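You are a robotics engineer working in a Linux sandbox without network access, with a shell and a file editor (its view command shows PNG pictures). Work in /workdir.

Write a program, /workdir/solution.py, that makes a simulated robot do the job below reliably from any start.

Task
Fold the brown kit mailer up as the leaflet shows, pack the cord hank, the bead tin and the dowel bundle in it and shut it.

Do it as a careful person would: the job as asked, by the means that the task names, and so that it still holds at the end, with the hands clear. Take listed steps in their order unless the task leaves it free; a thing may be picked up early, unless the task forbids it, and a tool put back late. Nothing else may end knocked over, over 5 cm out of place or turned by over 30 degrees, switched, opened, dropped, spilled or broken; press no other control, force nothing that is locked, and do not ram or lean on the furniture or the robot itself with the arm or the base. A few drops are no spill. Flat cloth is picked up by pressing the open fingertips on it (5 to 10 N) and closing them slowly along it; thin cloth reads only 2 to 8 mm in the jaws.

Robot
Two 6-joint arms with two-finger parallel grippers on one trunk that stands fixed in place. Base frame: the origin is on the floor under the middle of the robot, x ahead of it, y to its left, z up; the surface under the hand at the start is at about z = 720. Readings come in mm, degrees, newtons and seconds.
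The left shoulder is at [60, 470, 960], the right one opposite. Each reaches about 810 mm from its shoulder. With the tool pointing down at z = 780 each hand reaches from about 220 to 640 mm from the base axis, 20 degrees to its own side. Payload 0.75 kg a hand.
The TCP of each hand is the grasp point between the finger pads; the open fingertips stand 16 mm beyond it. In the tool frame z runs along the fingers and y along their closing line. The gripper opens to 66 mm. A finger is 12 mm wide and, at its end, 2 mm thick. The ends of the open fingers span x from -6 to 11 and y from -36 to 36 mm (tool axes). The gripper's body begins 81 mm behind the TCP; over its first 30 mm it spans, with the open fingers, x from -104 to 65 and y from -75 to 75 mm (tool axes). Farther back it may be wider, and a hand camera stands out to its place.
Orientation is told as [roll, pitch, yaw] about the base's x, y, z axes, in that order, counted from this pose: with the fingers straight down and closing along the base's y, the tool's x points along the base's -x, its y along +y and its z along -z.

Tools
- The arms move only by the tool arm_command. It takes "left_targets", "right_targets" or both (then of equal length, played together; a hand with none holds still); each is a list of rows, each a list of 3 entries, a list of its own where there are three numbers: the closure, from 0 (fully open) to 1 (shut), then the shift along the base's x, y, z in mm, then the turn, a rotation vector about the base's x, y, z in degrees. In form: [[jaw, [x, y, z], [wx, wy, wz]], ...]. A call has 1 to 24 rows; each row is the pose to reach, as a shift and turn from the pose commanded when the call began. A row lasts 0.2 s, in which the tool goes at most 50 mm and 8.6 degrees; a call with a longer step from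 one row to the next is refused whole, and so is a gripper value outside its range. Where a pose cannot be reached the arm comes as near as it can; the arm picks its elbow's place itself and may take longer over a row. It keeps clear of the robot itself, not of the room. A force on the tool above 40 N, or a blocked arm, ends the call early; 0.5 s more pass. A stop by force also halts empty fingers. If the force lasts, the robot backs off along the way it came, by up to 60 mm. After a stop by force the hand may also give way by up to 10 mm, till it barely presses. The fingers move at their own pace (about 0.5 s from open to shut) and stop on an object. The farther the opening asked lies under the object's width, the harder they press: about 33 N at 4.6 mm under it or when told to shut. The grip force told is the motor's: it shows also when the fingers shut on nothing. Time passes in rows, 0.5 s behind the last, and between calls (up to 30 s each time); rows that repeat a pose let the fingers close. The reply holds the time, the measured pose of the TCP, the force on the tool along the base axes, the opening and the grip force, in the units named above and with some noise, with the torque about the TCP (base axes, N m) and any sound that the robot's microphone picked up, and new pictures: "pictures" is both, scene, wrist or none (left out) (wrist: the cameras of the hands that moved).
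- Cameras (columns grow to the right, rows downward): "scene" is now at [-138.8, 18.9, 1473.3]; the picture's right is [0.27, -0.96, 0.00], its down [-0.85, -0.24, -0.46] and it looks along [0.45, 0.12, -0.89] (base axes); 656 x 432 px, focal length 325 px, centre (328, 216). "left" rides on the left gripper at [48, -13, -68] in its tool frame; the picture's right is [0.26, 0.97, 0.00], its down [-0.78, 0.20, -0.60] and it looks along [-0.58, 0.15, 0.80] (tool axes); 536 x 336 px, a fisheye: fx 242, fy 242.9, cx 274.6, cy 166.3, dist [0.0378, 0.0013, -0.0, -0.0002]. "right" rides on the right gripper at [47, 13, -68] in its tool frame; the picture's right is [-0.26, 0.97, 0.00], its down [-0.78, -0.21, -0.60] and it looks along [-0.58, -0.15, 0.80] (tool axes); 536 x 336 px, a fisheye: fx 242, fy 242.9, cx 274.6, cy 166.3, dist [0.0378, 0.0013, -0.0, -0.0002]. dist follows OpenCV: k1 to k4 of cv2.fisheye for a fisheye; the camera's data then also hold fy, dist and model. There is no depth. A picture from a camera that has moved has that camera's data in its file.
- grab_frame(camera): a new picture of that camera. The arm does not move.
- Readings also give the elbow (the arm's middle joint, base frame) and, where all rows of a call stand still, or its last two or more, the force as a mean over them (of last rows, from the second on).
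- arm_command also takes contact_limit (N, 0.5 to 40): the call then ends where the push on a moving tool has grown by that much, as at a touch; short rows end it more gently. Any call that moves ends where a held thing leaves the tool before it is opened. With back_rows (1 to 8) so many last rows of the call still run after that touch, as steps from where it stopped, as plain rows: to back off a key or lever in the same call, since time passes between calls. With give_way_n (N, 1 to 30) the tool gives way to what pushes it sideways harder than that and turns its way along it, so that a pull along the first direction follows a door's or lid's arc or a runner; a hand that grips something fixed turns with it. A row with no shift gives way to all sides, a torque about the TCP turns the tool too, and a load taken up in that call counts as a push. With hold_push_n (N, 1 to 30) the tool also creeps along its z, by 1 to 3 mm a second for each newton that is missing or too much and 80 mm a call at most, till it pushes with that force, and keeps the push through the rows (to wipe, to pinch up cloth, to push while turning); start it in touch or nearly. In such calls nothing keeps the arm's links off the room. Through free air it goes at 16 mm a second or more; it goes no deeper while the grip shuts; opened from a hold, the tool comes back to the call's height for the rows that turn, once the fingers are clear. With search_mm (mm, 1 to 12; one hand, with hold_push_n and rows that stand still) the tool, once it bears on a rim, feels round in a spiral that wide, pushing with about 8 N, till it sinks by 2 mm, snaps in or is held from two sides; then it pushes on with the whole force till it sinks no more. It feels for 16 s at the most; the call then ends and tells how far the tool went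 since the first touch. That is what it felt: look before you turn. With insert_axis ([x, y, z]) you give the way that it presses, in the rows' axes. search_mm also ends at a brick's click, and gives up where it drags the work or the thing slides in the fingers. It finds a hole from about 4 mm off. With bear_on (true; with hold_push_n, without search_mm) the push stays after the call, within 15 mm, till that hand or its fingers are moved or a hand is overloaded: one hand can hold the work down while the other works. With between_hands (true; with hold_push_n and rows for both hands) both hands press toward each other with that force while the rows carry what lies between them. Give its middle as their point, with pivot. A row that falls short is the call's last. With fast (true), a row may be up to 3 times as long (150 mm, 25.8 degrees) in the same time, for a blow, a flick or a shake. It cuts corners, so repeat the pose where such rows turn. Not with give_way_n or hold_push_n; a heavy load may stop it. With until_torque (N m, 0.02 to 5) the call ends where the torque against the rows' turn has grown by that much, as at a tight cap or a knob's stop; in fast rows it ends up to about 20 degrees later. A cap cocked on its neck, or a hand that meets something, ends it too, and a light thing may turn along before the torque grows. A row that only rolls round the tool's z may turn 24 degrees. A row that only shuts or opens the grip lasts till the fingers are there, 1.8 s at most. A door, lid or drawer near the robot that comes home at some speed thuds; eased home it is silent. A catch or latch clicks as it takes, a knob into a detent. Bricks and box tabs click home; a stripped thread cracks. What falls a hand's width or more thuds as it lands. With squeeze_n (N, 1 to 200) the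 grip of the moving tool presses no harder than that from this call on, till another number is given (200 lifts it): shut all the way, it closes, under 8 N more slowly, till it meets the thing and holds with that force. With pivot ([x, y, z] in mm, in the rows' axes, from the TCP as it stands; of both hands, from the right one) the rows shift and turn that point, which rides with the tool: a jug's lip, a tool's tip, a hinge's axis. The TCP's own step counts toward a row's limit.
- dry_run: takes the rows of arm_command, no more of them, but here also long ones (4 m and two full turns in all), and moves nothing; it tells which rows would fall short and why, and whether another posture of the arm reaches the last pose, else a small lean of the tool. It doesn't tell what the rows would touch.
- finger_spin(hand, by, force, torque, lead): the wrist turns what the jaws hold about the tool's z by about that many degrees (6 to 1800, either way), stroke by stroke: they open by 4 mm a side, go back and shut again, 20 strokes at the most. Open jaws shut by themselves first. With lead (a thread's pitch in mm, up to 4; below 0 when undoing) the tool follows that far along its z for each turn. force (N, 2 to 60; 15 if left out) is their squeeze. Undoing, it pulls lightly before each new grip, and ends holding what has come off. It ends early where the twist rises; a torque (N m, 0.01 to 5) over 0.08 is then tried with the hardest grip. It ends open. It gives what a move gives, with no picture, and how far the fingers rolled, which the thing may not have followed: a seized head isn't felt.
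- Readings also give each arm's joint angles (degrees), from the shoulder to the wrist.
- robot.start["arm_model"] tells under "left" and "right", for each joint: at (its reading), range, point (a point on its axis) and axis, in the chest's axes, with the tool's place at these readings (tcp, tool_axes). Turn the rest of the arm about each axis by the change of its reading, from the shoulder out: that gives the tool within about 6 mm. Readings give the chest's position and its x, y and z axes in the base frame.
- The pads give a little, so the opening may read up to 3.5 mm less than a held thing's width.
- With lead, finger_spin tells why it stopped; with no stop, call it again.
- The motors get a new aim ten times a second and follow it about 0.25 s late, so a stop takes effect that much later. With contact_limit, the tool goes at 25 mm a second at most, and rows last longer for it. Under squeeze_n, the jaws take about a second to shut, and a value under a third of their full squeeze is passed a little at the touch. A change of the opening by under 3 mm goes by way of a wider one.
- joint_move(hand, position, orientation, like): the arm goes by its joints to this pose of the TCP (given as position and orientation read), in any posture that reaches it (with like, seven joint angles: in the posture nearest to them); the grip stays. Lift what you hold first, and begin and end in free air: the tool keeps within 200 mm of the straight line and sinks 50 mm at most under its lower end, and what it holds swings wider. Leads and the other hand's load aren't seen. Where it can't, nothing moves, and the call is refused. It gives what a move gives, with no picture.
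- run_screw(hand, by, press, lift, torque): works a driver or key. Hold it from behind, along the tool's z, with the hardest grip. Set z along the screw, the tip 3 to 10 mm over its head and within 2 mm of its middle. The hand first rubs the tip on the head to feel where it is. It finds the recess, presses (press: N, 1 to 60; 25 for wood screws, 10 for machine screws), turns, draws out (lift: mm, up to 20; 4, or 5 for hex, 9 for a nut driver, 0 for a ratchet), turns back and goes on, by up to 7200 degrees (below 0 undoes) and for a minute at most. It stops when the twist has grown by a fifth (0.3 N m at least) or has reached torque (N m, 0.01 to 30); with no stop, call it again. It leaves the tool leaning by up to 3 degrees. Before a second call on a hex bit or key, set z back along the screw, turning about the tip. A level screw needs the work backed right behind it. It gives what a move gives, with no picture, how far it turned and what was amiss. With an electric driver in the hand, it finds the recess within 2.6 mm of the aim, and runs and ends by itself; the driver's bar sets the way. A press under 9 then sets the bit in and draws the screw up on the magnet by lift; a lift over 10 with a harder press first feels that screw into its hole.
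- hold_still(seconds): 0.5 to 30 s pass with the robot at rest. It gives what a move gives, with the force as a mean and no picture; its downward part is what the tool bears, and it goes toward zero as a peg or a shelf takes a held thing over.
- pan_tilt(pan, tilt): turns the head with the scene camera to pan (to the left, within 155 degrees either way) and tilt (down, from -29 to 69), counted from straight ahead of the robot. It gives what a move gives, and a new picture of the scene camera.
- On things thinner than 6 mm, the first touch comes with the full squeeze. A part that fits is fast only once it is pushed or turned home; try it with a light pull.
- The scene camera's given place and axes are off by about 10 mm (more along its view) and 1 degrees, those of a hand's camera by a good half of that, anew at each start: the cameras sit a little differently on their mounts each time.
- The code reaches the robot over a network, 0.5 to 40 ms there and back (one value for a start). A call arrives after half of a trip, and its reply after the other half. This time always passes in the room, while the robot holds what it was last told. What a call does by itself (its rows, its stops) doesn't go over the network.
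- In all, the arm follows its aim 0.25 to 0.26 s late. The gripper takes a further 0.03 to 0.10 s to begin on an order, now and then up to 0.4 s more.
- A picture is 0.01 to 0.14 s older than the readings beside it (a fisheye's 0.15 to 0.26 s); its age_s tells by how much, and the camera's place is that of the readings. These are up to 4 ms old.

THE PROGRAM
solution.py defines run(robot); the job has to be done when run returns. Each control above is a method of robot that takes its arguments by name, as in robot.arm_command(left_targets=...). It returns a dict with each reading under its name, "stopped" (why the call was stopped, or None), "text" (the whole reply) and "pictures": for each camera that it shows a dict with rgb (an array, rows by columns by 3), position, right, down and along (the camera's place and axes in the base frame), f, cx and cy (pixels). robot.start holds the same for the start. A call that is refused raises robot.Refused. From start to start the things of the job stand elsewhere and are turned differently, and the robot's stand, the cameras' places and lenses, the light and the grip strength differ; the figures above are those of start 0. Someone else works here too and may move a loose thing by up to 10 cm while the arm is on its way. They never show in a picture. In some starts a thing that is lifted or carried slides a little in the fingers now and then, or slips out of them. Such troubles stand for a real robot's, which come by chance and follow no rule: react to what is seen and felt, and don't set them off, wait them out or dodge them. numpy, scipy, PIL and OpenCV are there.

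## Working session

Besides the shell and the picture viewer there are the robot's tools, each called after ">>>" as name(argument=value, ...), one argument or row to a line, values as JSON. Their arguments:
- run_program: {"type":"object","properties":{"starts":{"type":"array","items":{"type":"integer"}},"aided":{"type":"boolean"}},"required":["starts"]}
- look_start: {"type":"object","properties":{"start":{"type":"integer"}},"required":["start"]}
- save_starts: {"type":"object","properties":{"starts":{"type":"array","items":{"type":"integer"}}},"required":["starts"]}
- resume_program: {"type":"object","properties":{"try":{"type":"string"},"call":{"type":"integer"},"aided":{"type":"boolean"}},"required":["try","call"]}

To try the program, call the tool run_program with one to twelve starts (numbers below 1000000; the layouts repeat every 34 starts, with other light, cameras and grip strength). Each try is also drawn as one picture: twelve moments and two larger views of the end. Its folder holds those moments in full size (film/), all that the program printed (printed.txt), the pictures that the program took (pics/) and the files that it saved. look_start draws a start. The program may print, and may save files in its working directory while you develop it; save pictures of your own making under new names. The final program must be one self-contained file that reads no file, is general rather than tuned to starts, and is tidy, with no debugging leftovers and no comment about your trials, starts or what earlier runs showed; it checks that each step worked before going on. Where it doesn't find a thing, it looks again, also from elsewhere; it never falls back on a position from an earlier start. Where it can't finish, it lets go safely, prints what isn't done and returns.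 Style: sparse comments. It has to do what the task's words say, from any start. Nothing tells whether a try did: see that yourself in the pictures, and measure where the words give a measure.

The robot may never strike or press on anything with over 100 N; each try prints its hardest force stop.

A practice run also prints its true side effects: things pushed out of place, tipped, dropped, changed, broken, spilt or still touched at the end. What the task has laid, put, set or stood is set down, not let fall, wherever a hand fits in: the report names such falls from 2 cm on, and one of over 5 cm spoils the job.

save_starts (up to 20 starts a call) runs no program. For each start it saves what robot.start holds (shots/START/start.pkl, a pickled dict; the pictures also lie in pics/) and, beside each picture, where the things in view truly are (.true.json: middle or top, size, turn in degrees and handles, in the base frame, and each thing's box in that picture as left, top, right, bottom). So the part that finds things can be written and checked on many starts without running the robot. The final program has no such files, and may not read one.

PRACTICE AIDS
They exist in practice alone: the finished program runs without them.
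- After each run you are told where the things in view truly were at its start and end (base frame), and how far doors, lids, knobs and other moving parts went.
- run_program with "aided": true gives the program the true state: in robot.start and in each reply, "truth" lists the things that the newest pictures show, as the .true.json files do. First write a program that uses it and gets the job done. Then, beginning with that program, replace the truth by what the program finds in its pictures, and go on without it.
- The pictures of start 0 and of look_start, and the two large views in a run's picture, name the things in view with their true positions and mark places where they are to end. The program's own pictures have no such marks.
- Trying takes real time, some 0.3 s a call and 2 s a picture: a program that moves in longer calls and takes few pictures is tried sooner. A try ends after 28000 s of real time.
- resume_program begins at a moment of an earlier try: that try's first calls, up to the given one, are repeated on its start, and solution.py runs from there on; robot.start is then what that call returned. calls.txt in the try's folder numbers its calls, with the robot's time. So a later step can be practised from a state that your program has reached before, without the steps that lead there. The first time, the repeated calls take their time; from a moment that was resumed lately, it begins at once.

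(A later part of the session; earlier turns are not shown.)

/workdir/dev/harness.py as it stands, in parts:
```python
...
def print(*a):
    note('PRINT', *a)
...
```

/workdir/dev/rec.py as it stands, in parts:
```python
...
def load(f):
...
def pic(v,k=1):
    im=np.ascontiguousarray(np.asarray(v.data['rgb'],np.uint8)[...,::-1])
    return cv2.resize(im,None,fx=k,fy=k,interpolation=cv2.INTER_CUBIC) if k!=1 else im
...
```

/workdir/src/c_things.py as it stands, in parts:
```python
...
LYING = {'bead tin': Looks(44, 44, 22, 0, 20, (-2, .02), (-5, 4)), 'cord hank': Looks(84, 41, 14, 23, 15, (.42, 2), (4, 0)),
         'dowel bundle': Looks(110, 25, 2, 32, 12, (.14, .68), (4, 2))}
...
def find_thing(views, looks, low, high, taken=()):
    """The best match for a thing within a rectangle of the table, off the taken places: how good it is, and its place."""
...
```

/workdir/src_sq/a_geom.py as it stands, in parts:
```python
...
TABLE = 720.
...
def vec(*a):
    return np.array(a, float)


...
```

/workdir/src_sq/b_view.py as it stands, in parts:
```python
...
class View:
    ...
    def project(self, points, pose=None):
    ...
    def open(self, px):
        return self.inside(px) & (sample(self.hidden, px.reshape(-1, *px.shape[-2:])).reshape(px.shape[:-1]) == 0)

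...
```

```bash
cd /workdir && cut -c1-150 runs/100_start3090/out.txt | head -12; ls runs/100_start3090/*.pkl; grep -n -B3 -A8 "held thing left the tool; the" runs/100_start3086/out.txt | cut -c1-220 | tail -16
cat > tmp/d2.py <<'E'
exec(open('/workdir/dev/rec.py').read())
ims=[]
for f in sorted(glob.glob('/workdir/runs/100_start3090/[ts]*.pkl'))[:4]:
    r=load(f); n='dowel bundle'; P=r['tplace'][n]
    print(f[-16:],len(r['views']),['%.2f'%find_thing([v],LYING[n],P[:2]-12,P[:2]+12)[0] for v in r['views']],'all %.2f'%find_thing(r['views'],LYING[n],P[:2]-12,P[:2]+12)[0])
    for v in r['views']:
        c=np.int32(v.project(vec(*P[:2],TABLE+10))); im=cv2.copyMakeBorder(pic(v),200,200,200,200,0)
        if -20<c[0]<im.shape[1]-380 and -20<c[1]<im.shape[0]-380: ims.append(cv2.resize(im[c[1]+120:c[1]+280,c[0]+120:c[0]+280],None,fx=2,fy=2,interpolation=cv2.INTER_CUBIC))
while len(ims)%5: ims.append(ims[0]*0)
cv2.imwrite('/workdir/tmp/m.png',np.vstack([np.hstack(ims[i:i+5]) for i in range(0,len(ims),5)]))
E
python3 tmp/d2.py
```

```text
== find the mailer and the things  call 0 clock 0 real 0
calibrated [299.3 158.9 -32.9] shift [-0.7  2.9  0.1]
 28 search 15 bead 0.97 [-2. -2. 41.] cord 0.88 [-2. -3.  1.] dowe 0.58 [-0. -1.  1.]
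== clear the table  call 28 clock 78 real 108
PRINT move the dowel bundle out of the way: the dowel bundle is not to be seen
 41 seen [298. 160. -33.]  s0.60 
 43 seen [298. 160. -33.]  s0.56 
 45 seen [299. 160. -33.]  s0.60 
 54 search 15 dowe 0.56 [-0. -0.  0.]
 54 locate dowel bundle [ 478. -190.  167.] [ 478.3 -190.1  166.1]  0
PRINT move the dowel bundle out of the way: the dowel bundle is not to be seen
 67 seen [298. 160. -33.]  s0.61 
runs/100_start3090/box_041.pkl
runs/100_start3090/box_043.pkl
runs/100_start3090/box_045.pkl
runs/100_start3090/box_067.pkl
runs/100_start3090/box_069.pkl
runs/100_start3090/box_071.pkl
runs/100_start3090/box_085.pkl
runs/100_start3090/box_087.pkl
runs/100_start3090/box_089.pkl
runs/100_start3090/box_103.pkl
runs/100_start3090/box_105.pkl
runs/100_start3090/box_107.pkl
runs/100_start3090/box_121.pkl
runs/100_start3090/box_123.pkl
runs/100_start3090/box_125.pkl
runs/100_start3090/box_139.pkl
runs/100_start3090/box_141.pkl
runs/100_start3090/box_143.pkl
runs/100_start3090/cps.pkl
runs/100_start3090/log.pkl
runs/100_start3090/survey_028.pkl
runs/100_start3090/survey_054.pkl
runs/100_start3090/thing_029.pkl
runs/100_start3090/thing_045.pkl
runs/100_start3090/thing_055.pkl
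runs/100_start3090/thing_071.pkl
runs/100_start3090/thing_073.pkl
runs/100_start3090/thing_089.pkl
runs/100_start3090/thing_091.pkl
runs/100_start3090/thing_107.pkl
runs/100_start3090/thing_109.pkl
runs/100_start3090/thing_125.pkl
runs/100_start3090/thing_127.pkl
runs/100_start3090/thing_143.pkl
34-   !! 334 ['put:2132', 'pack:1808', 'pack_things:1965'] ['heard: thud']
35-PRINT pack the cord hank: let go
--
61-405 locate bead tin [610. 220.   0.] [611.3 217.7  50.8] FALLEN 180
62-418 seen [397.  15.   2.]  s0.85 
63-428 locate dowel bundle [ 395. -291.   -1.] [ 396.3 -288.3  178.8]  0
64:   !! 434 ['put:2130', 'pack:1808', 'pack_things:1965'] ['stopped in row 8 (right hand): the held thing left the tool; the commanded pose is now the measured one']
65:PRINT pack the dowel bundle: stopped in row 8 (right hand): the held thing left the tool; the commanded pose is now the measured one
66-438 seen [397.  15.   2.]  s0.86 
67-438 locate dowel bundle [ 390. -371.    1.] [ 386.3 -374.3 -179.2]  0
68-440 locate dowel bundle [ 385. -377.    1.] [ 386.3 -374.3 -179.2]  0
69-454 seen [394.  14.   2.]  s0.87 
70-454 locate dowel bundle [382.  19.  91.] [381.3  15.7 -89.2]  0
71-== fold the wings and the tuck flap  call 454 clock 1106 real 1101
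72-469 seen [394.  15.   2.]  s0.88 B=82(85) Lid=2(-0) Tk=67(65)
73-483 seen [394.  15.   2.]  s0.88 B=81(85) Lid=3(-0) lW=38(34)
0/survey_028.pkl 15 ['0.73', '0.61', '0.72', '0.59', '0.49', '0.72', '0.67', '0.33', '0.72', '0.71', '0.58', '0.72', '0.75', '0.61', '0.72'] all 0.57
0/survey_054.pkl 15 ['0.55', '0.25', '0.74', '0.59', '0.43', '0.72', '0.66', '0.33', '0.72', '0.70', '0.53', '0.72', '0.73', '0.58', '0.73'] all 0.56
90/thing_029.pkl 1 ['0.47'] all 0.47
90/thing_045.pkl 3 ['0.55', '0.25', '0.74'] all 0.71
```

View /workdir/tmp/m.png

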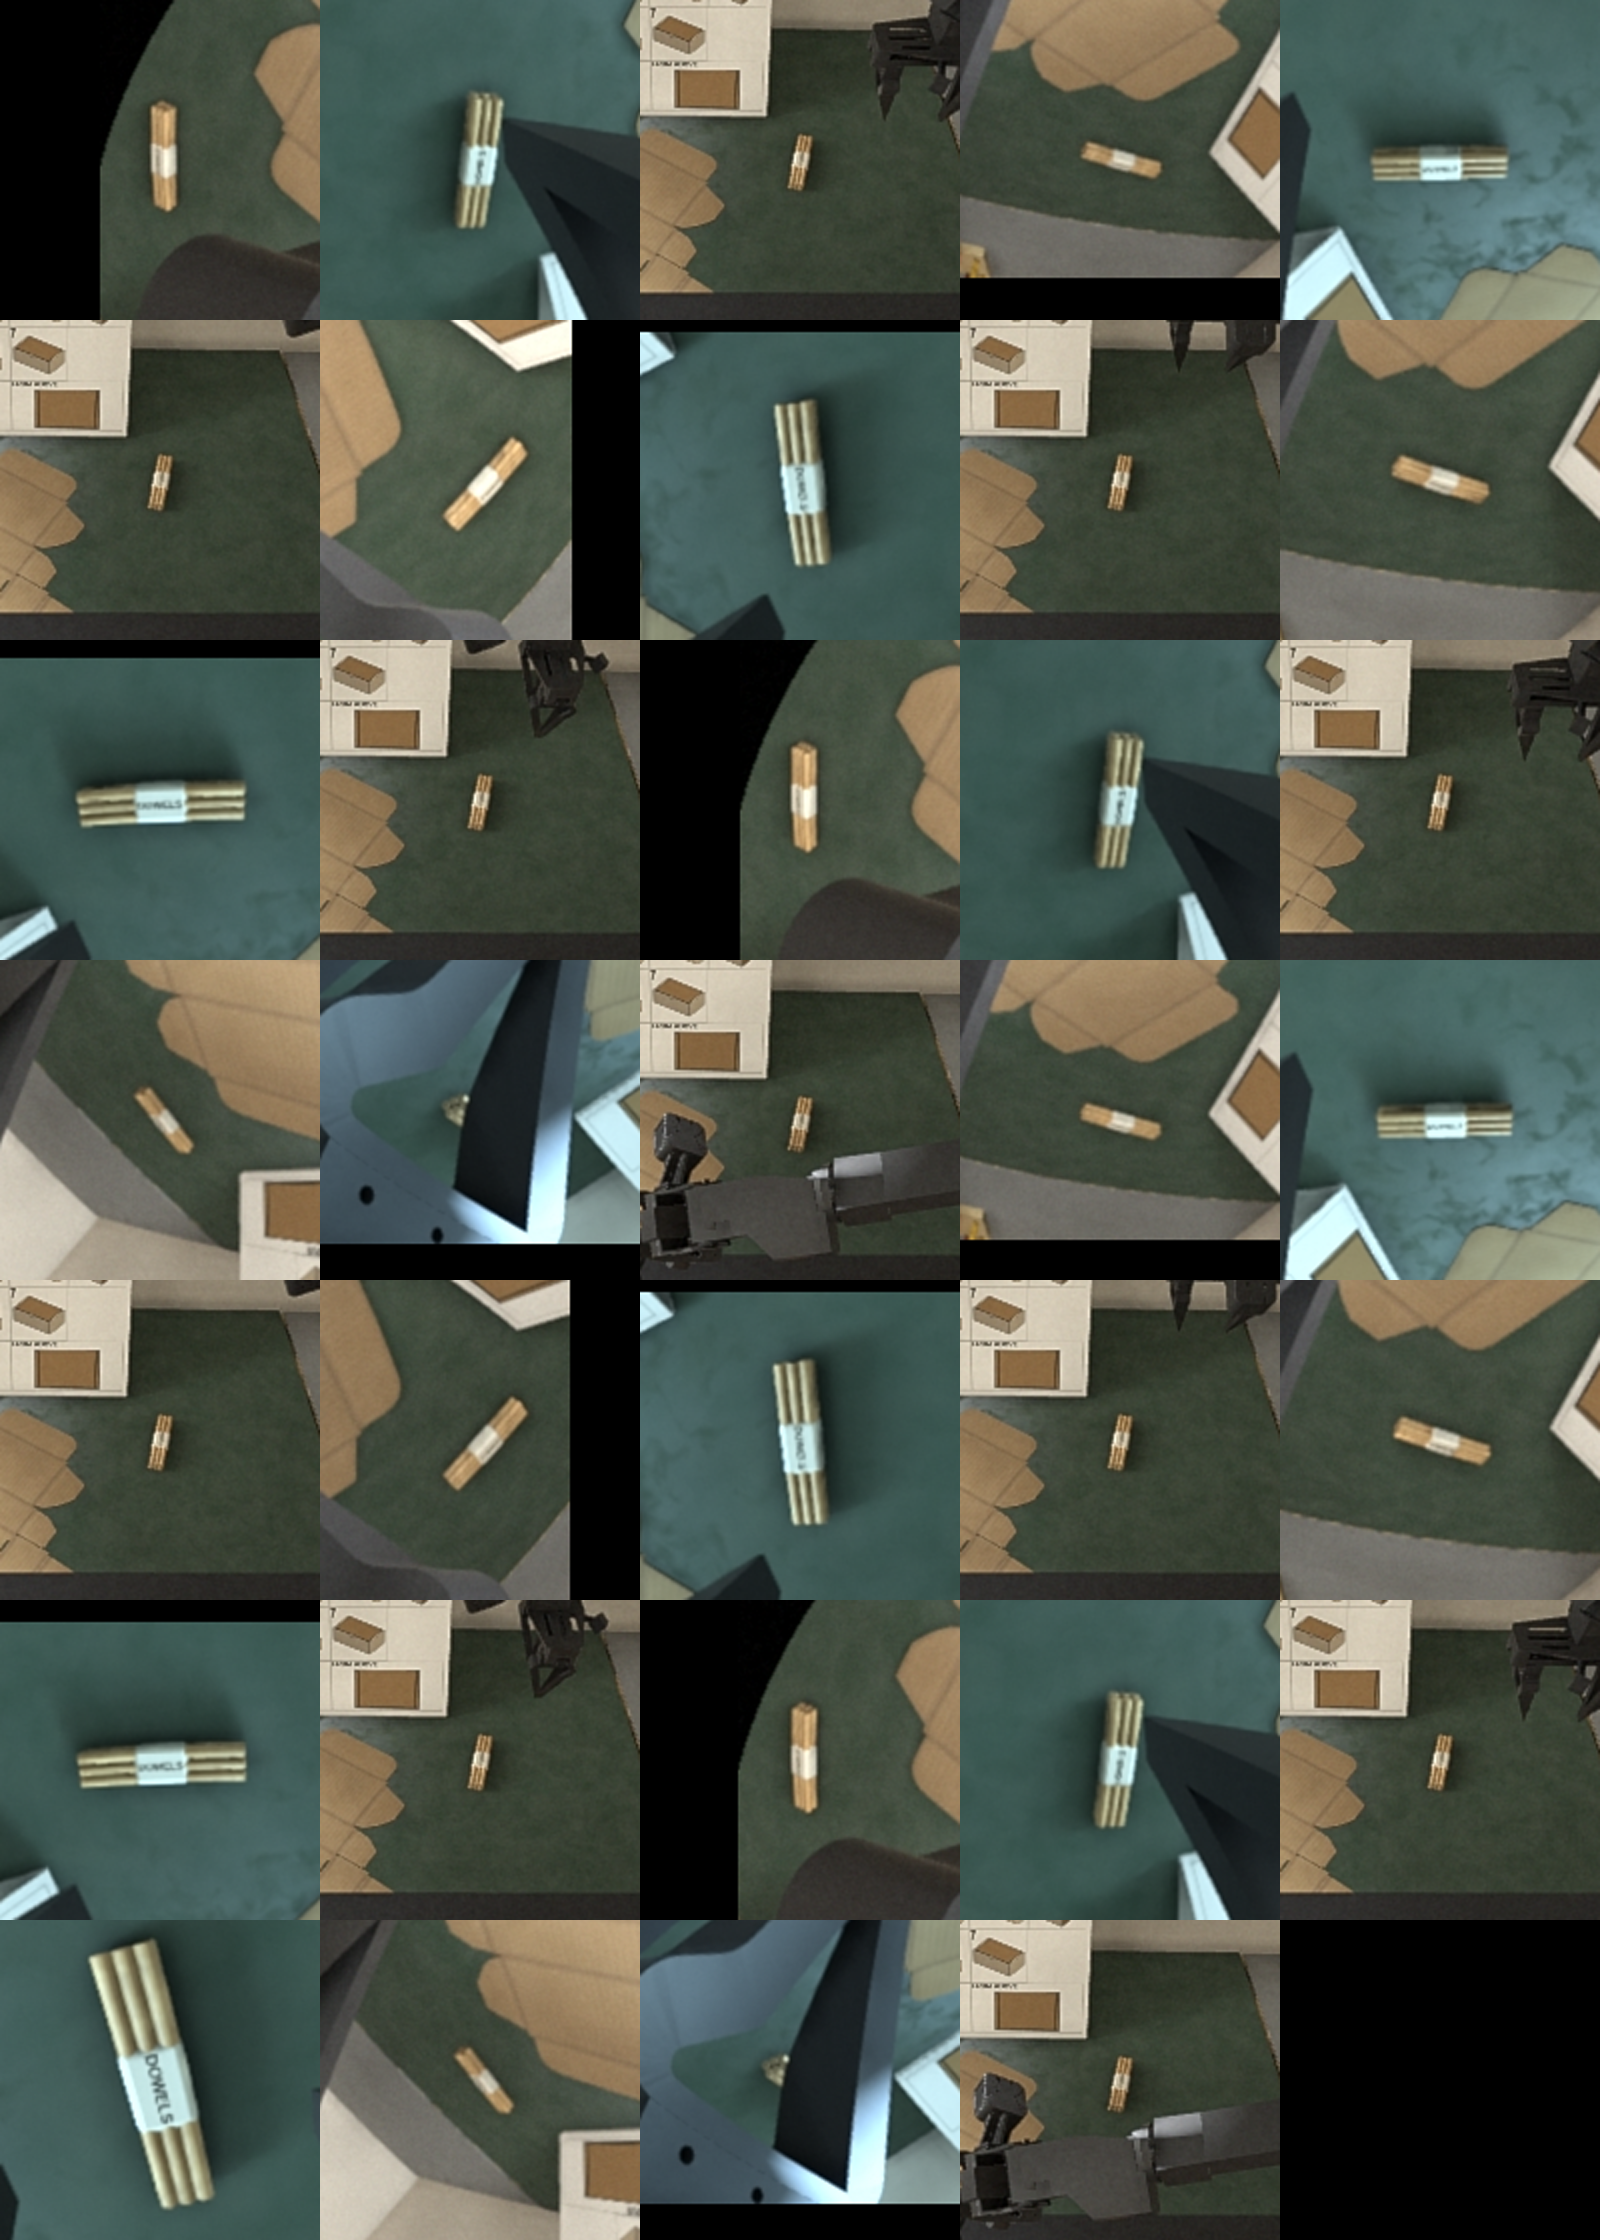

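```bash
cd /workdir; ls; wc -l src/*; cat mk.py; ls runs | tail -15
```

```text
__pycache__
build.sh
dev
mk.py
old
pics
runs
shots
solution.py
src
src_083
src_086
src_092
src_sq
start0
tmp
   276 src/a_geom.py
   105 src/b_view.py
   171 src/c_blank.py
    79 src/c_panels.py
   209 src/c_see.py
    88 src/c_things.py
   221 src/d_bench.py
   486 src/e_fold.py
   209 src/f_pack.py
   160 src/g_job.py
  2004 total
#!/usr/bin/env python3
"mk.py final | mk.py [see=bi] [last=7] [exp=x1] [from=063:120]"
import sys,glob,base64,pickle,py_compile
s=''.join(open(f).read() for f in sorted(glob.glob('/workdir/src/*.py')))
if sys.argv[1:]!=['final']:
    o=dict(a.split('=') for a in sys.argv[1:]); r=None
    for one in o['from'].split(',') if 'from' in o else []:
        run,call=one.split(':'); d=sorted(glob.glob('/workdir/runs/%s*'%run),key=len)[0]; cps=pickle.load(open(d+'/cps.pkl','rb'))
        if int(call) not in cps: sys.exit('checkpoints: %s'%sorted(cps))
        r=(r or [])+[(int(call),base64.b64encode(cps[int(call)]).decode())]
    s+=open('/workdir/dev/harness.py').read()+'RESUME=%r\nSEEING=%r\nLAST=%s\nCALLS=%s\n'%(r,o.get('see',''),o.get('last',9),o.get('calls',700))
    if 'exp' in o: s+=open('/workdir/dev/%s.py'%o['exp']).read()
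open('/workdir/solution.py','w').write(s); py_compile.compile('/workdir/solution.py',doraise=True)
095_start2057
096_start2057
097_start2057
098_start2045
099_start2048
100_start3079
100_start3080
100_start3082
100_start3083
100_start3085
100_start3086
100_start3089
100_start3090
100_start3091
100_start3093
```

```bash
cd /workdir; cat src/b_view.py src/c_things.py
```

```text
# ---------------------------------------------------------------- pictures

def sample(image, px):
    px = np.asarray(px, np.float32)
    return cv2.remap(image, px[..., 0], px[..., 1], cv2.INTER_LINEAR, borderMode=cv2.BORDER_REPLICATE)


class View:
    def __init__(self, picture, arm=None):
        self.data, self.arm = picture, arm
        self.rgb = cv2.GaussianBlur(np.asarray(picture['rgb'], np.float32), (0, 0), .6)
        self.red = np.ascontiguousarray(self.rgb[..., 0])
        self.brown = self.rgb @ np.float32([1, -.75, -.25])
        self.p, self.R = camera_pose(picture)
        if arm:
            self.seat, self.gap = arm.seat, arm.gap
            R = self.R @ arm.seat[1].T
            self.q = inverse(arm.name, self.p - R @ arm.seat[0], R)
            self.p, self.R = self.placed(arm.offset, arm.mount)

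    def seated(self, mount):
        return self.seat[0] + mount[3:], turn(mount[:3]) @ self.seat[1]

    def placed(self, offset, mount):
        p, R = forward(self.arm.name, self.q + offset)
        seat_p, seat_R = self.seated(mount)
        return p + R @ seat_p, R @ seat_R

    def project(self, points, pose=None):
        p, R = pose or (self.p, self.R)
        X, c = (points - p) @ R, self.data
        if 'dist' in c:
            r = np.maximum(np.hypot(X[..., 0], X[..., 1]), 1e-9)
            t, k = np.arctan2(r, X[..., 2]), c['dist']
            t2 = t * t
            scale = t * (1 + t2 * (k[0] + t2 * (k[1] + t2 * (k[2] + t2 * k[3])))) / r
        else:
            scale = 1 / np.maximum(X[..., 2], 1e-6)
        return np.stack([c['f'] * scale * X[..., 0] + c['cx'], c.get('fy', c['f']) * scale * X[..., 1] + c['cy']], -1)

    def inside(self, px, border=4):
        h, w = self.red.shape
        ok = (px[..., 0] > border) & (px[..., 0] < w - 1 - border) & (px[..., 1] > border) & (px[..., 1] < h - 1 - border)
        if 'dist' in self.data:
            ok &= np.hypot(px[..., 0] - self.data['cx'], px[..., 1] - self.data['cy']) < 262
        return ok

    def prepare(self, hands):
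        """Warmth and brightness for finding the card's edges, and a mask of what the robot hides."""
        r, g, b = np.log(self.rgb + 6).transpose(2, 0, 1)
        self.colours = np.dstack([r - .4 * g - .6 * b, (r + g) / 2])
        self.tones = np.dstack([np.clip(self.colours[..., 0], .02, .27), self.colours[..., 1]])
        self.true_pose, self.give = (self.p, self.R), np.zeros(6)
        self.hidden = np.zeros(r.shape, np.uint8)
        for arm in [self.arm] if self.arm else hands.arms.values():
            p, R = arm.pose()
            finger = FINGER_POINTS + (0, arm.gap / 2, 0)
            if self.arm:
                parts = [self.project(part, self.seated(arm.mount)) for part in (finger[finger[:, 2] > -50], finger[finger[:, 2] > -50] * (1, -1, 1))]
            else:
                parts = [self.project(p + (part - TIP) @ R.T) for part in (finger, finger * (1, -1, 1), BODY_POINTS)]
            for px in parts:
                cv2.fillConvexPoly(self.hidden, cv2.convexHull(np.int32(px)), 1)
        if not self.arm:
            cv2.fillConvexPoly(self.hidden, np.int32(self.project(np.array([(160, 600, 885), (160, -600, 885), (-100, -600, 885), (-100, 600, 885)]))), 1)
        self.hidden = cv2.dilate(self.hidden, np.ones((9, 9) if self.arm else (3, 3)))
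        return self

    def open(self, px):
        return self.inside(px) & (sample(self.hidden, px.reshape(-1, *px.shape[-2:])).reshape(px.shape[:-1]) == 0)

    def plan(self, xs, ys, z):
        """The picture laid flat on a level plane, and where it shows that plane."""
        X, Y = np.meshgrid(xs, ys, indexing='ij')
        px = self.project(np.stack([X, Y, np.full_like(X, z)], -1))
        return sample(self.rgb, px), self.inside(px)

    def across(self, points, along, outward, pose=None):
        """Pixels of edge points and their outward normals in the picture."""
        px = self.project(points, pose)
        t = self.project(points + .5 * along, pose) - px
        n = unit(np.stack([t[:, 1], -t[:, 0]], 1) + 1e-12)
        return px, n * np.sign(((self.project(points + .5 * outward, pose) - px) * n).sum(1))[:, None]


def steps(image, px, n, reach):
    """How much the picture falls outward, every half pixel within reach."""
    s = np.arange(-reach - 1, reach + 1.01, .5)
    line = sample(image, px[:, None] + s[None, :, None] * n[:, None])
    return s[2:-2], line[:, :-4] - line[:, 4:], line[:, :-4]


def peaks(s, score):
    k, i = np.clip(score.argmax(1), 1, len(s) - 2), np.arange(len(score))
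    a, b, c = score[i, k - 1], score[i, k], score[i, k + 1]
    return s[k] + .5 * np.clip(.5 * (a - c) / np.minimum(a - 2 * b + c, -1e-6), -1, 1), (i, k)


def card_map(rgb, seen):
    """1 on card, -1 on the table, 0 where it is neither."""
    tint = (rgb @ np.float32([1, -.75, -.25])) / (rgb.mean(-1) + 12)
    bright = rgb[..., 0] > .4 * np.percentile(rgb[..., 0][seen & (tint > .05)], 75) if (seen & (tint > .05)).any() else seen
    return np.float32(((tint > .05) & (tint < .5) & bright) * 1. - ((tint < -.03) & (rgb[..., 1] > .95 * rgb[..., 2]))) * seen


# ---------------------------------------------------------------- the things in pictures

# corner: radius of the outline's corners; band: width of the paper band; level: the height at which the outline shows;
# warmth: the range of the thing's own; contrast: how warmth and brightness count at its outline.
Looks = namedtuple('Looks', 'length width corner band level warmth contrast')
LYING = {'bead tin': Looks(44, 44, 22, 0, 20, (-2, .02), (-5, 4)), 'cord hank': Looks(84, 41, 14, 23, 15, (.42, 2), (4, 0)),
         'dowel bundle': Looks(110, 25, 2, 32, 12, (.14, .68), (4, 2))}
UPSIDE_DOWN, ON_EDGE = Looks(44, 44, 22, 0, 20, (-.5, .25), (2, 5)), Looks(84, 22, 4, 23, 34, (.42, 2), (4, 0))
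FALLEN = {'bead tin': UPSIDE_DOWN, 'cord hank': ON_EDGE}


def features(looks):
    """Groups of edge points (place, outward direction, contrast), all of which a match needs."""
    length, width = looks[:2]
    if not looks.band:
        rim = [vec(cos(t), sin(t)) for t in range(0, 360, 18)]
        return [[(looks.corner * out, out, looks.contrast) for out in rim[k:k + 5]] for k in range(0, 20, 5)]
    a, b = length / 2 - looks.corner, width / 2 - looks.corner
    end = [(vec(a, b * np.sign(t)) + looks.corner * vec(cos(t), sin(t)), vec(cos(t), sin(t)))
           for t in ((0,) if b > looks.corner else range(-75, 76, 30))]
    end += [(vec(x, s * width / 2), vec(0, s)) for x in np.arange(looks.band / 2 + 6, a, 9) for s in (1, -1)]
    return ([[(s * at, s * out, looks.contrast) for at, out in end] for s in (1, -1)] +
            [[(vec(s * looks.band / 2, y * width), vec(-s, 0), (3, -2)) for y in (-.27, 0, .27)] for s in (1, -1)])


def match_thing(views, looks, xs, ys, yaws):
    """For each turn and place, how like the thing the pictures are there, from 0 to 1."""
    cell, groups = xs[1] - xs[0], features(looks)
    m, apart = int(looks.length / 2 / cell) + 6, 1.5 * cell + 1.5
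    X, Y = np.meshgrid(*(a[0] + cell * np.arange(-m, len(a) + m) for a in (xs, ys)), indexing='ij')
    points = np.stack([X, Y, np.full_like(X, TABLE + looks.level)], -1)
    total, weights = np.zeros((2, len(groups), len(yaws), len(xs), len(ys)), np.float32)

    def at(image, offset):
        i, j = m + np.int32(np.round(offset / cell))
        return image[i:i + len(xs), j:j + len(ys)]

    for view in views:
        px, away = view.project(points), view.p - points
        warmth, light = cv2.split(cv2.GaussianBlur(sample(view.colours, px), (0, 0), .4 + .7 / cell))
        sharp = np.float32(view.open(px) * np.minimum(1, view.data['f'] * away[..., 2] / (away ** 2).sum(-1)))
        # Glare pales the colours, and a washed-out patch tells little.
        warmth *= np.interp(light, (5, 5.2, 5.32, 5.42, 5.5), (1, 1.15, 1.45, 1.9, 2.6))
        sharp *= np.interp(cv2.blur(light, (int(40 / cell),) * 2), (5.1, 5.4), (1, .25))
        own = np.clip(.5 + np.minimum(warmth - looks.warmth[0], looks.warmth[1] - warmth) / .12, 0, 1)
        for k, yaw in enumerate(yaws if sharp.any() else ()):
            R = rz(yaw)[:2, :2]
            for g, group in enumerate(groups):
                for place, out, (by_warmth, by_light) in group:
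                    inner, outer = R @ (place - apart * out), R @ (place + apart * out)
                    fall = by_warmth * (at(warmth, inner) - at(warmth, outer)) + by_light * (at(light, inner) - at(light, outer))
                    weight = np.minimum(at(sharp, inner), at(sharp, outer)) / len(group)
                    total[g, k] += weight * np.tanh(fall) * at(own, inner)
                    weights[g, k] += weight
    return np.clip((total + .01) / (weights + .04), .02, 1).prod(0) ** (1 / len(groups))


def find_thing(views, looks, low, high, taken=()):
    """The best match for a thing within a rectangle of the table, off the taken places: how good it is, and its place."""
    def best(xs, ys, yaws):
        score = match_thing(views, looks, xs, ys, yaws)
        return score, np.stack(np.meshgrid(yaws, xs, ys, indexing='ij'), -1)[..., [1, 2, 0]]

    turns = looks.band > 0
    score, places = best(*(np.arange(a, b, 3.) for a, b in zip(low, high)), np.arange(0, 180, 10) if turns else [0])
    for other in taken:
        score[np.hypot(places[..., 0] - other.x, places[..., 1] - other.y) < 30] = 0
    (x, y, yaw), near = places[score == score.max()][0], np.arange(-8, 8.1, 1.)
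    fine, places = best(x + near, y + near, yaw + 1.5 * near if turns else [0])
    return score.max(), Frame(*np.average(places.reshape(-1, 3), 0, np.exp((fine - fine.max()) / .015).ravel()))


def find_clutter(views, low, high):
    """Points of the table where something stands or lies, or where the table ends."""
    X, Y = np.meshgrid(*(np.arange(a, b, 4.) for a, b in zip(low, high)), indexing='ij')
    odd, bare, seen = np.zeros((3, *X.shape), bool)
    for view in views:
        px = view.project(np.stack([X, Y, np.full_like(X, TABLE + 6)], -1))
        r, g, b = np.log(sample(view.rgb, px) + 6).transpose(2, 0, 1)
        green, shown = g - (r + b) / 2, view.open(px)
        cord = cv2.morphologyEx(green, cv2.MORPH_TOPHAT, np.ones((5, 5))) > .11
        odd |= shown & ((r - .4 * g - .6 * b > .24) | cord & (g > 4.2))
        bare |= shown & ((g - r > .07) | (g > 5))
        seen |= shown
    taken = odd | seen & ~bare
    return np.c_[X[taken], Y[taken], np.full(taken.sum(), TABLE)]
```

```bash
cd /workdir; cat src/f_pack.py src/g_job.py
```

```text
# ---------------------------------------------------------------- packing

WORK_AREA = (215, -520), (690, 520)
LOOKOUTS = [(430, 380, 240, 90), (500, 270, 230, 180), (430, 220, 240, 90), (340, 270, 260, 0)]  # x, y, height, roll
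GRIP_HEIGHT = 11.
# Where a thing goes in the box, and how the hand tilts to get by the lid.
SLOTS_IN_BOX = {'cord hank': ((23, -25), -28), 'bead tin': ((22, 48), -24), 'dowel bundle': ((-17, 0), -4)}


def footprint(name, place, rim=0.):
    half = np.array(SIZES[name][:2]) / 2 + rim
    points = np.unique(block((0, -half[0], half[0], -half[1], half[1]), (0, -half[0], half[0], -half[1], half[1]), 8), axis=0)
    return place(points[np.hypot(*points[:, :2].T) < half[0] + 1] if name == 'bead tin' else points)


def grip_on(centre, R, jaw=0., back=0.):
    return Way(centre + (6 - back) * R[:, 2], R, jaw)


class Packer(Folder):
    def look_about(self, x, y, z, roll):
        goals = {h: Way(vec(x, y * SIDE[h], TABLE + z), attitude(SIDE[h], roll=roll), 66) for h in SIDE}
        return self.views(goals) + [self.look_down()]

    def find(self, views, name, low, high):
        """The best match for a thing: (score, place, looks). One that may have fallen need not lie as it did."""
        matches = [(*find_thing(views, LYING[name], low, high), LYING[name])]
        if name in self.upset and name in FALLEN:
            score, place = find_thing(views, FALLEN[name], low, high, [p for n, p in self.places.items() if n != name])
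            matches.append((score - .07, place, FALLEN[name]))
        return max(matches, key=lambda match: match[0])

    def search(self, names, views):
        """Looks from one place after another till the things show clearly."""
        for lookout, needed in zip(LOOKOUTS, (.72, .66, .6, .55)):
            views = views + self.look_about(*lookout)
            found = {name: self.find(views, name, *WORK_AREA) for name in names}
            score, name = min((match[0], name) for name, match in found.items())
            if score > needed:
                for name, match in found.items():
                    _, self.places[name], self.looks[name] = match
                return views
        raise Trouble('the %s is not to be seen' % name)

    def survey(self):
        clutter = find_clutter(self.search(SIZES, self.look_about(*LOOKOUTS[-1])), *WORK_AREA)
        things = np.vstack([footprint(name, place) for name, place in self.places.items()])
        self.clutter = clutter[cKDTree(things).query(clutter)[0] > 20]
        self.far = max(self.far, things[:, 0].max())

    def locate(self, name, views):
        """Finds a thing in the box, else near where it was, else anywhere."""
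        for at, reach, needed in ((self.box.origin, (50, 85), .55), (self.places[name].origin, (130, 130), .7)):
            score, place, looks = self.find(views, name, at[:2] - reach, at[:2] + reach)
            if score > needed:
                self.places[name], self.looks[name] = place, looks
                return
        self.search([name], views)

    def grips(self, hand, name, tilts):
        """Ways to take a thing, the best first: (worth, tilt along it, its turn, tool axes)."""
        arm, place, found = self.hands[hand], self.places[name], []
        centre, jaw, obstacles = place(0, 0, GRIP_HEIGHT), min(66, SIZES[name][1] + 24), self.obstacles(hand)
        near = [footprint(n, p) + 14 * UP for n, p in self.places.items() if n != name]
        near = cKDTree(np.vstack(near + [np.zeros((1, 3))]))
        for yaw in range(0, 360, 20) if name == 'bead tin' else (place.yaw, place.yaw + 180):
            for along in tilts:
                for across in (0, 8, -8, 16, -16):
                    R = rz(yaw) @ rx(across) @ ry(along) @ DOWN
                    ways = [grip_on(centre + abs(sin(across)) * jaw / 3 * UP, R, jaw, back) for back in (0, 45, 100)]
                    margin = min(arm.margin(w.p, w.R) for w in ways)
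                    if margin > 2:
                        room = min(self.room(ways, obstacles, -20), 3 * near.query(hand_points(ways[0]))[0].min() - 9)
                        found.append((min(margin, 9) + min(room, 14) - .7 * abs(across), along, yaw, ways[0]))
                        break
        return sorted(found, key=lambda g: -g[0])

    def topple(self, hand, name):
        """Pushes a thing that stands on its edge over, away from the mailer."""
        place = self.places[name]
        away = place.R[:, 1] * np.sign(place.R[:, 1] @ (place.origin - self.box.origin))

        def at(along, z):
            return Way(place.origin + along * away + z * UP, attitude(SIDE[hand], 8), 0)

        self.travel({hand: at(-28, 100)})
        self.hands.reach(hand, at(-28, 32))
        self.hands.go(hand, at(20, 32), at(20, 70), step=10)
        self.locate(name, self.observe())

    def take(self, hand, name, plan):
        """plan gives the grip and what goes with it. It is made anew where the thing is not as last seen."""
        for _ in range(4):
            if self.looks[name] is ON_EDGE:
                self.topple(hand, name)
            was, (way, rest) = self.places[name], plan()
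            hover = shifted(way, way.R @ (20, 0, -100), 66)
            if self.hands[hand].margin(hover.p, hover.R) < 2:
                hover = shifted(way, -100 * way.R[:, 2], 66)
            self.locate(name, self.views({hand: hover}))
            now = self.places[name]
            twist = 0 if name == 'bead tin' else wrap(now.yaw - was.yaw, 180)
            if np.linalg.norm(now.origin - was.origin) < 14 and abs(twist) < 12 and self.looks[name] is not ON_EDGE:
                break
        else:
            raise Trouble('the %s does not stay in its place' % name)
        way = Way(now.origin + rz(twist) @ (way.p - was.origin), rz(twist) @ way.R, way.jaw)
        self.travel({hand: shifted(way, -70 * way.R[:, 2])})
        self.hands.reach(hand, shifted(way, -32 * way.R[:, 2]))
        self.hands.go(hand, way, step=14, free=.6)
        self.hands.go(hand, way._replace(jaw=0), rest=4, squeeze_n=20)
        self.check_grip(hand, name)
        self.hands.carrying, self.taken = name, (hand, name, way._replace(jaw=0))
        self.hands.go(hand, shifted(way, 42 * UP, 0), step=20)
        return rest

    def check_grip(self, hand, name):
        if not -9 < self.hands[hand].gap - SIZES[name][1] < 6:
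            raise Trouble('the %s is not in the fingers' % name)

    def put(self, hand, name, way, above):
        self.travel({hand: shifted(way, above)})
        self.hands.reach(hand, shifted(way, above * .8))
        self.check_grip(hand, name)
        self.hands.go(hand, way, step=16, free=.6)
        self.check_grip(hand, name)
        self.hands.carrying = None
        jaw = self.hands[hand].gap + 8
        self.hands.go(hand, way._replace(jaw=jaw), rest=2)
        self.hands.go(hand, shifted(way, above, jaw), step=25)

    def put_back(self):
        """What is still in the fingers goes back to where it lay."""
        if self.hands.carrying:
            hand, name, way = self.taken
            self.upset.add(name)
            with suppress(Trouble, self.robot.Refused):
                self.check_grip(hand, name)
                self.put(hand, name, way, 42 * UP)

    def hand_for(self, name):
        return 'left' if self.places[name].y > 0 else 'right'

    def pack(self, name):
        hand = self.hand_for(name)
        self.travel({OTHER[hand]: shifted(self.station(OTHER[hand]), -110 * SIDE[hand] * OUT)})
        arm, obstacles, (at, tilt) = self.hands[hand], self.obstacles(hand), SLOTS_IN_BOX[name]
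        width, height = SIZES[name][1:]
        centre = self.box(*at, CARD + GRIP_HEIGHT + 1 + sin(-tilt) * (width - height / 2) / 2)
        ends = []
        for along in range(-32, 33, 4):
            for yaw in (90, -90):
                R = ry(tilt) @ rz(yaw) @ ry(along) @ DOWN
                way = grip_on(centre, self.box.R @ R, width + 7)
                above = self.box.R @ vec(80 * R[0, 2] / R[2, 2] - 6, 0, 80)
                ways = [shifted(way, above * f) for f in (0, .3, .6, 1)]
                margin = min(arm.margin(w.p, w.R) for w in ways)
                if margin > 3:
                    points = np.vstack([hand_points(w) for w in ways])
                    clear = obstacles.query(points[points[:, 2] > TABLE + 25], distance_upper_bound=30)[0].min()
                    ends.append((min(margin, 9) + 2 * min(clear, 9) - .1 * abs(along), along, way._replace(jaw=0), above))

        def plan():
            options = [(worth + value - .02 * np.abs(arm.joints(*grip[:2]) - arm.joints(*way[:2])).max(), grip, (way, above))
                       for worth, along, _, grip in self.grips(hand, name, {end[1] for end in ends})
                       for value, same, way, above in ends if same == along]
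            if not options:
                raise Trouble('the %s is out of reach' % name)
            return max(options, key=lambda option: option[0])[1:]

        self.put(hand, name, *self.take(hand, name, plan))
        self.places[name] = Frame(*centre[:2], self.box.yaw + 90)
        views = self.observe()
        with suppress(Trouble):  # if it shows nowhere, it lies where the fingers let go of it
            self.locate(name, views)

    def park(self, name, busy):
        """Sets a thing down where the work does not need the table. busy: points that have to stay free."""
        hand = self.hand_for(name)
        arm = self.hands[hand]

        def plan():
            place = self.places[name]
            others = [footprint(n, p, 10) for n, p in self.places.items() if n != name]
            free = cKDTree(np.vstack([busy, self.clutter] + others))
            spots = []
            for x in np.arange(270, 570, 10.):
                for y in np.arange(170, 430, 10.) * SIDE[hand]:
                    for yaw in (0, 45, 90, 135) if name != 'bead tin' else (0,):
                        points = footprint(name, Frame(x, y, yaw))
                        room = min(free.query(points)[0].min(), self.far + 8 - points[:, 0].max(), points[:, 0].min() - 245)
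                        stretch = np.linalg.norm((shoulder(hand) - (x, y, 0))[:2])
                        spots.append((min(room, 16) - .01 * np.hypot(x - place.x, y - place.y) - .1 * max(0, stretch - 530), x, y, yaw))
            grips = self.grips(hand, name, range(-32, 33, 8))
            for _, along, grip_yaw, grip in sorted(grips, key=lambda g: .1 * abs(g[1]) - g[0])[:12]:
                for _, x, y, yaw in sorted(spots, reverse=True)[:6]:
                    turns = [yaw, yaw + 180] if name != 'bead tin' else [grip_yaw + t for t in (0, 30, -30, 60, -60)]
                    for to in sorted(turns, key=lambda t: abs(wrap(t - grip_yaw))):
                        swing = rz(to - grip_yaw)
                        way = Way(vec(x, y, TABLE + .5) + swing @ (grip.p - place.origin), swing @ grip.R, 0)
                        if min(arm.margin(way.p + z * UP, way.R) for z in (0, 45)) > 4:
                            return grip, (way, Frame(x, y, yaw))
            raise Trouble('the %s cannot be moved out of the way' % name)

        way, place = self.take(hand, name, plan)
        self.put(hand, name, way, 42 * UP)
        self.places[name] = place


# ---------------------------------------------------------------- the job

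class Job(Packer):
    leeway = 1.

    def try_once(self, what, act, panels=()):
        """Does a step as far as it goes, then looks at what has come of it."""
        try:
            act()
        except (Trouble, self.robot.Refused) as trouble:
            print('%s: %s' % (what, trouble))
            self.withdraw()
        self.observe(*panels)

    def attempt(self, what, done, act, panels, tries):
        for _ in range(tries):
            if not done():
                self.try_once(what, act, panels)
        return done()

    def ensure(self, what, done, act, *panels, tries=4):
        if not self.attempt(what, done, act, panels, tries):
            raise Trouble('could not ' + what)

    def within(self, low, high, *panels):
        return lambda: all(low <= self.angles[name] <= high for name in panels)

    def improve(self, what, panel, least, act, *others):
        """least: the angle that will do, and the one that is worth a second try."""
        self.attempt(what, self.within(least[1], 115, panel), act, (panel, *others), 2)
        self.ensure(what, self.within(least[0], 115, panel), act, panel, *others, tries=2)

    def slide_to(self, goal):
        slide, near = (self.carry, vec(16, 28, 6)) if self.angles['front'] > 70 else (self.drag, vec(10, 15, 3.5))
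        self.attempt('slide the mailer into place', lambda: (np.abs(self.box.values() - goal.values()) < near * self.leeway).all(),
                     lambda: slide(goal), (), 3)

    def in_place(self, act, stand=1):
        """The same act, once the mailer is where the hands reach best."""
        def placed():
            self.slide_to(self.stands[stand])
            try:
                act()
            except OutOfReach:
                self.leeway = .5
                raise
        return placed

    def set_up(self):
        for last in (False, False, True):
            try:
                self.calibrate()
                break
            except Trouble:
                if last:
                    raise
        self.survey()
        y = np.clip(self.box.y, -20, 10)
        self.stands = Frame(np.clip(self.box.x, 308, 320), y, 0), Frame(402, y, 0)

    def clear_table(self):
        first, second = self.stands
        blank = (card_points(Frame(0, 0, 0), {}) * (1, 1, 0))[::3]
        busy = np.vstack([Frame(*(self.box.values() * (1 - f) + first.values() * f))(blank) for f in np.linspace(0, 1, 6)] +
                         [second(block((0, -130, 85, -265, 265), (0, -130, 85, -265, 265))),
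                          first(block((0, 140, 205, -250, 0), (0, 140, 205, -250, 0)))])
        tree = cKDTree(busy)
        for name in sorted(SIZES, key=lambda name: -SIZES[name][0]):
            def clear():
                place = self.places[name]
                stretch = np.linalg.norm((place.origin - shoulder(self.hand_for(name)))[:2])
                return tree.query(footprint(name, place))[0].min() > 7 and stretch < 575
            self.handle(name, 'move the %s out of the way' % name, clear, lambda: self.park(name, busy))

    def handle(self, name, what, done, act):
        for _ in range(6):
            if done():
                return
            try:
                act()
            except (Trouble, self.robot.Refused) as trouble:
                print('%s: %s' % (what, trouble))
                self.put_back()
                self.withdraw()
                self.locate(name, self.observe())
        if not done():
            raise Trouble('could not ' + what)

    def raise_walls(self):
        self.ensure('lift the lid', self.within(25, 100, 'back'), self.in_place(self.lift_lid, 0), 'back', 'lid', 'right wing', tries=7)
        self.ensure('raise the back wall', self.within(75, 100, 'back'), self.in_place(self.raise_back), 'back', 'lid', 'right wing')
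        self.ensure('flatten the right wing', self.within(-20, 14, 'right wing'), self.in_place(self.flatten_wing), 'right wing', 'back', 'lid')
        self.ensure('lift the front wall', self.within(24, 100, 'front'), self.in_place(self.lift_front), 'front', 'right front ear', tries=7)
        self.improve('raise the front wall', 'front', (76, 82), self.raise_front, 'right front ear', 'left front ear')

    def turn_in_ears(self):
        for hand in ('right', 'left'):
            ears = {wall: '%s %s ear' % (hand, wall) for wall in ('back', 'front')}
            turn_in = self.in_place(lambda: self.turn_ears(hand, [wall for wall, ear in ears.items() if self.angles[ear] < 74]))
            self.ensure('turn in the %s ears' % hand, self.within(74, 100, *ears.values()), turn_in, *ears, *ears.values())
        self.try_once('square the walls', lambda: self.square_walls('left'), ('front', 'back'))

    def roll_sides(self):
        for hand in ('right', 'left'):
            parts = [hand + ' ' + part for part in ('outer', 'top', 'inner')]

            def rolled():
                return hand in self.latched and self.angles[parts[0]] > 78 and sum(map(self.angles.get, parts[1:])) > 150

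            self.ensure('roll the %s wall' % hand, rolled, self.in_place(lambda: self.roll_side(hand)), *parts, tries=12)
            self.fixed.update(dict.fromkeys(parts + [hand + ' front ear', hand + ' back ear'], 90.))
            self.try_once('seat the %s wall' % hand, lambda: self.seat_side(hand))

    def packed(self, name):
        return (np.abs(self.box.local(self.places[name].origin)[:2]) < (48, 78)).all()

    def pack_things(self):
        for name in SLOTS_IN_BOX:
            self.handle(name, 'pack the ' + name, lambda: self.packed(name), lambda: self.pack(name))

    def fold_flaps(self):
        self.ensure('fold the tuck flap', self.within(48, 100, 'tuck'), self.in_place(lambda: self.fold_tuck('left')), 'tuck', 'back', 'lid')
        for hand in SIDE:
            wing, tops = hand + ' wing', [160, 158, 154, 147]
            self.ensure('crease the ' + wing, self.within(24, 115, wing), self.in_place(lambda: self.crease_wing(hand)), wing, 'back', 'lid')
            self.improve('fold the ' + wing, wing, (83, 86), self.in_place(lambda: self.fold_wing(hand, tops.pop())), 'back', 'lid')

    def shut_lid(self):
        def close():
            if self.angles['lid'] > 68:
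                return self.press_lid('left')
            if self.angles['lid'] > 18:
                self.try_once('open the lid again', self.in_place(lambda: self.fold_tuck('left')), ('lid', 'tuck', 'back'))
                self.fold_flaps()
            self.in_place(self.shut)()

        shut = self.within(86, 108, 'lid')
        self.attempt('shut the lid', self.within(89, 108, 'lid'), close, ('lid', 'tuck'), 3)
        self.ensure('shut the lid', shut, close, 'lid', 'tuck', tries=2)
        self.attempt('square the mailer', self.within(88, 100, 'front'), self.square_lid, ('lid', 'tuck'), 2)
        self.ensure('keep the lid shut', shut, close, 'lid', 'tuck', tries=2)

    STEPS = [('find the mailer and the things', set_up), ('clear the table', clear_table),
             ('raise the front and back walls', raise_walls), ('turn in the ears', turn_in_ears),
             ('roll the side walls', roll_sides), ('pack the things', pack_things),
             ('fold the wings and the tuck flap', fold_flaps), ('shut the lid', shut_lid)]


def run(robot):
    job = Job(robot)
    for i, (_, step) in enumerate(Job.STEPS):
        try:
            step(job)
        except (Trouble, robot.Refused) as trouble:
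            job.withdraw()
            print('Stopped: %s. Not done: %s.' % (trouble, '; '.join(what for what, _ in Job.STEPS[i:])))
            return
    print('The mailer is folded, packed and shut.')
```

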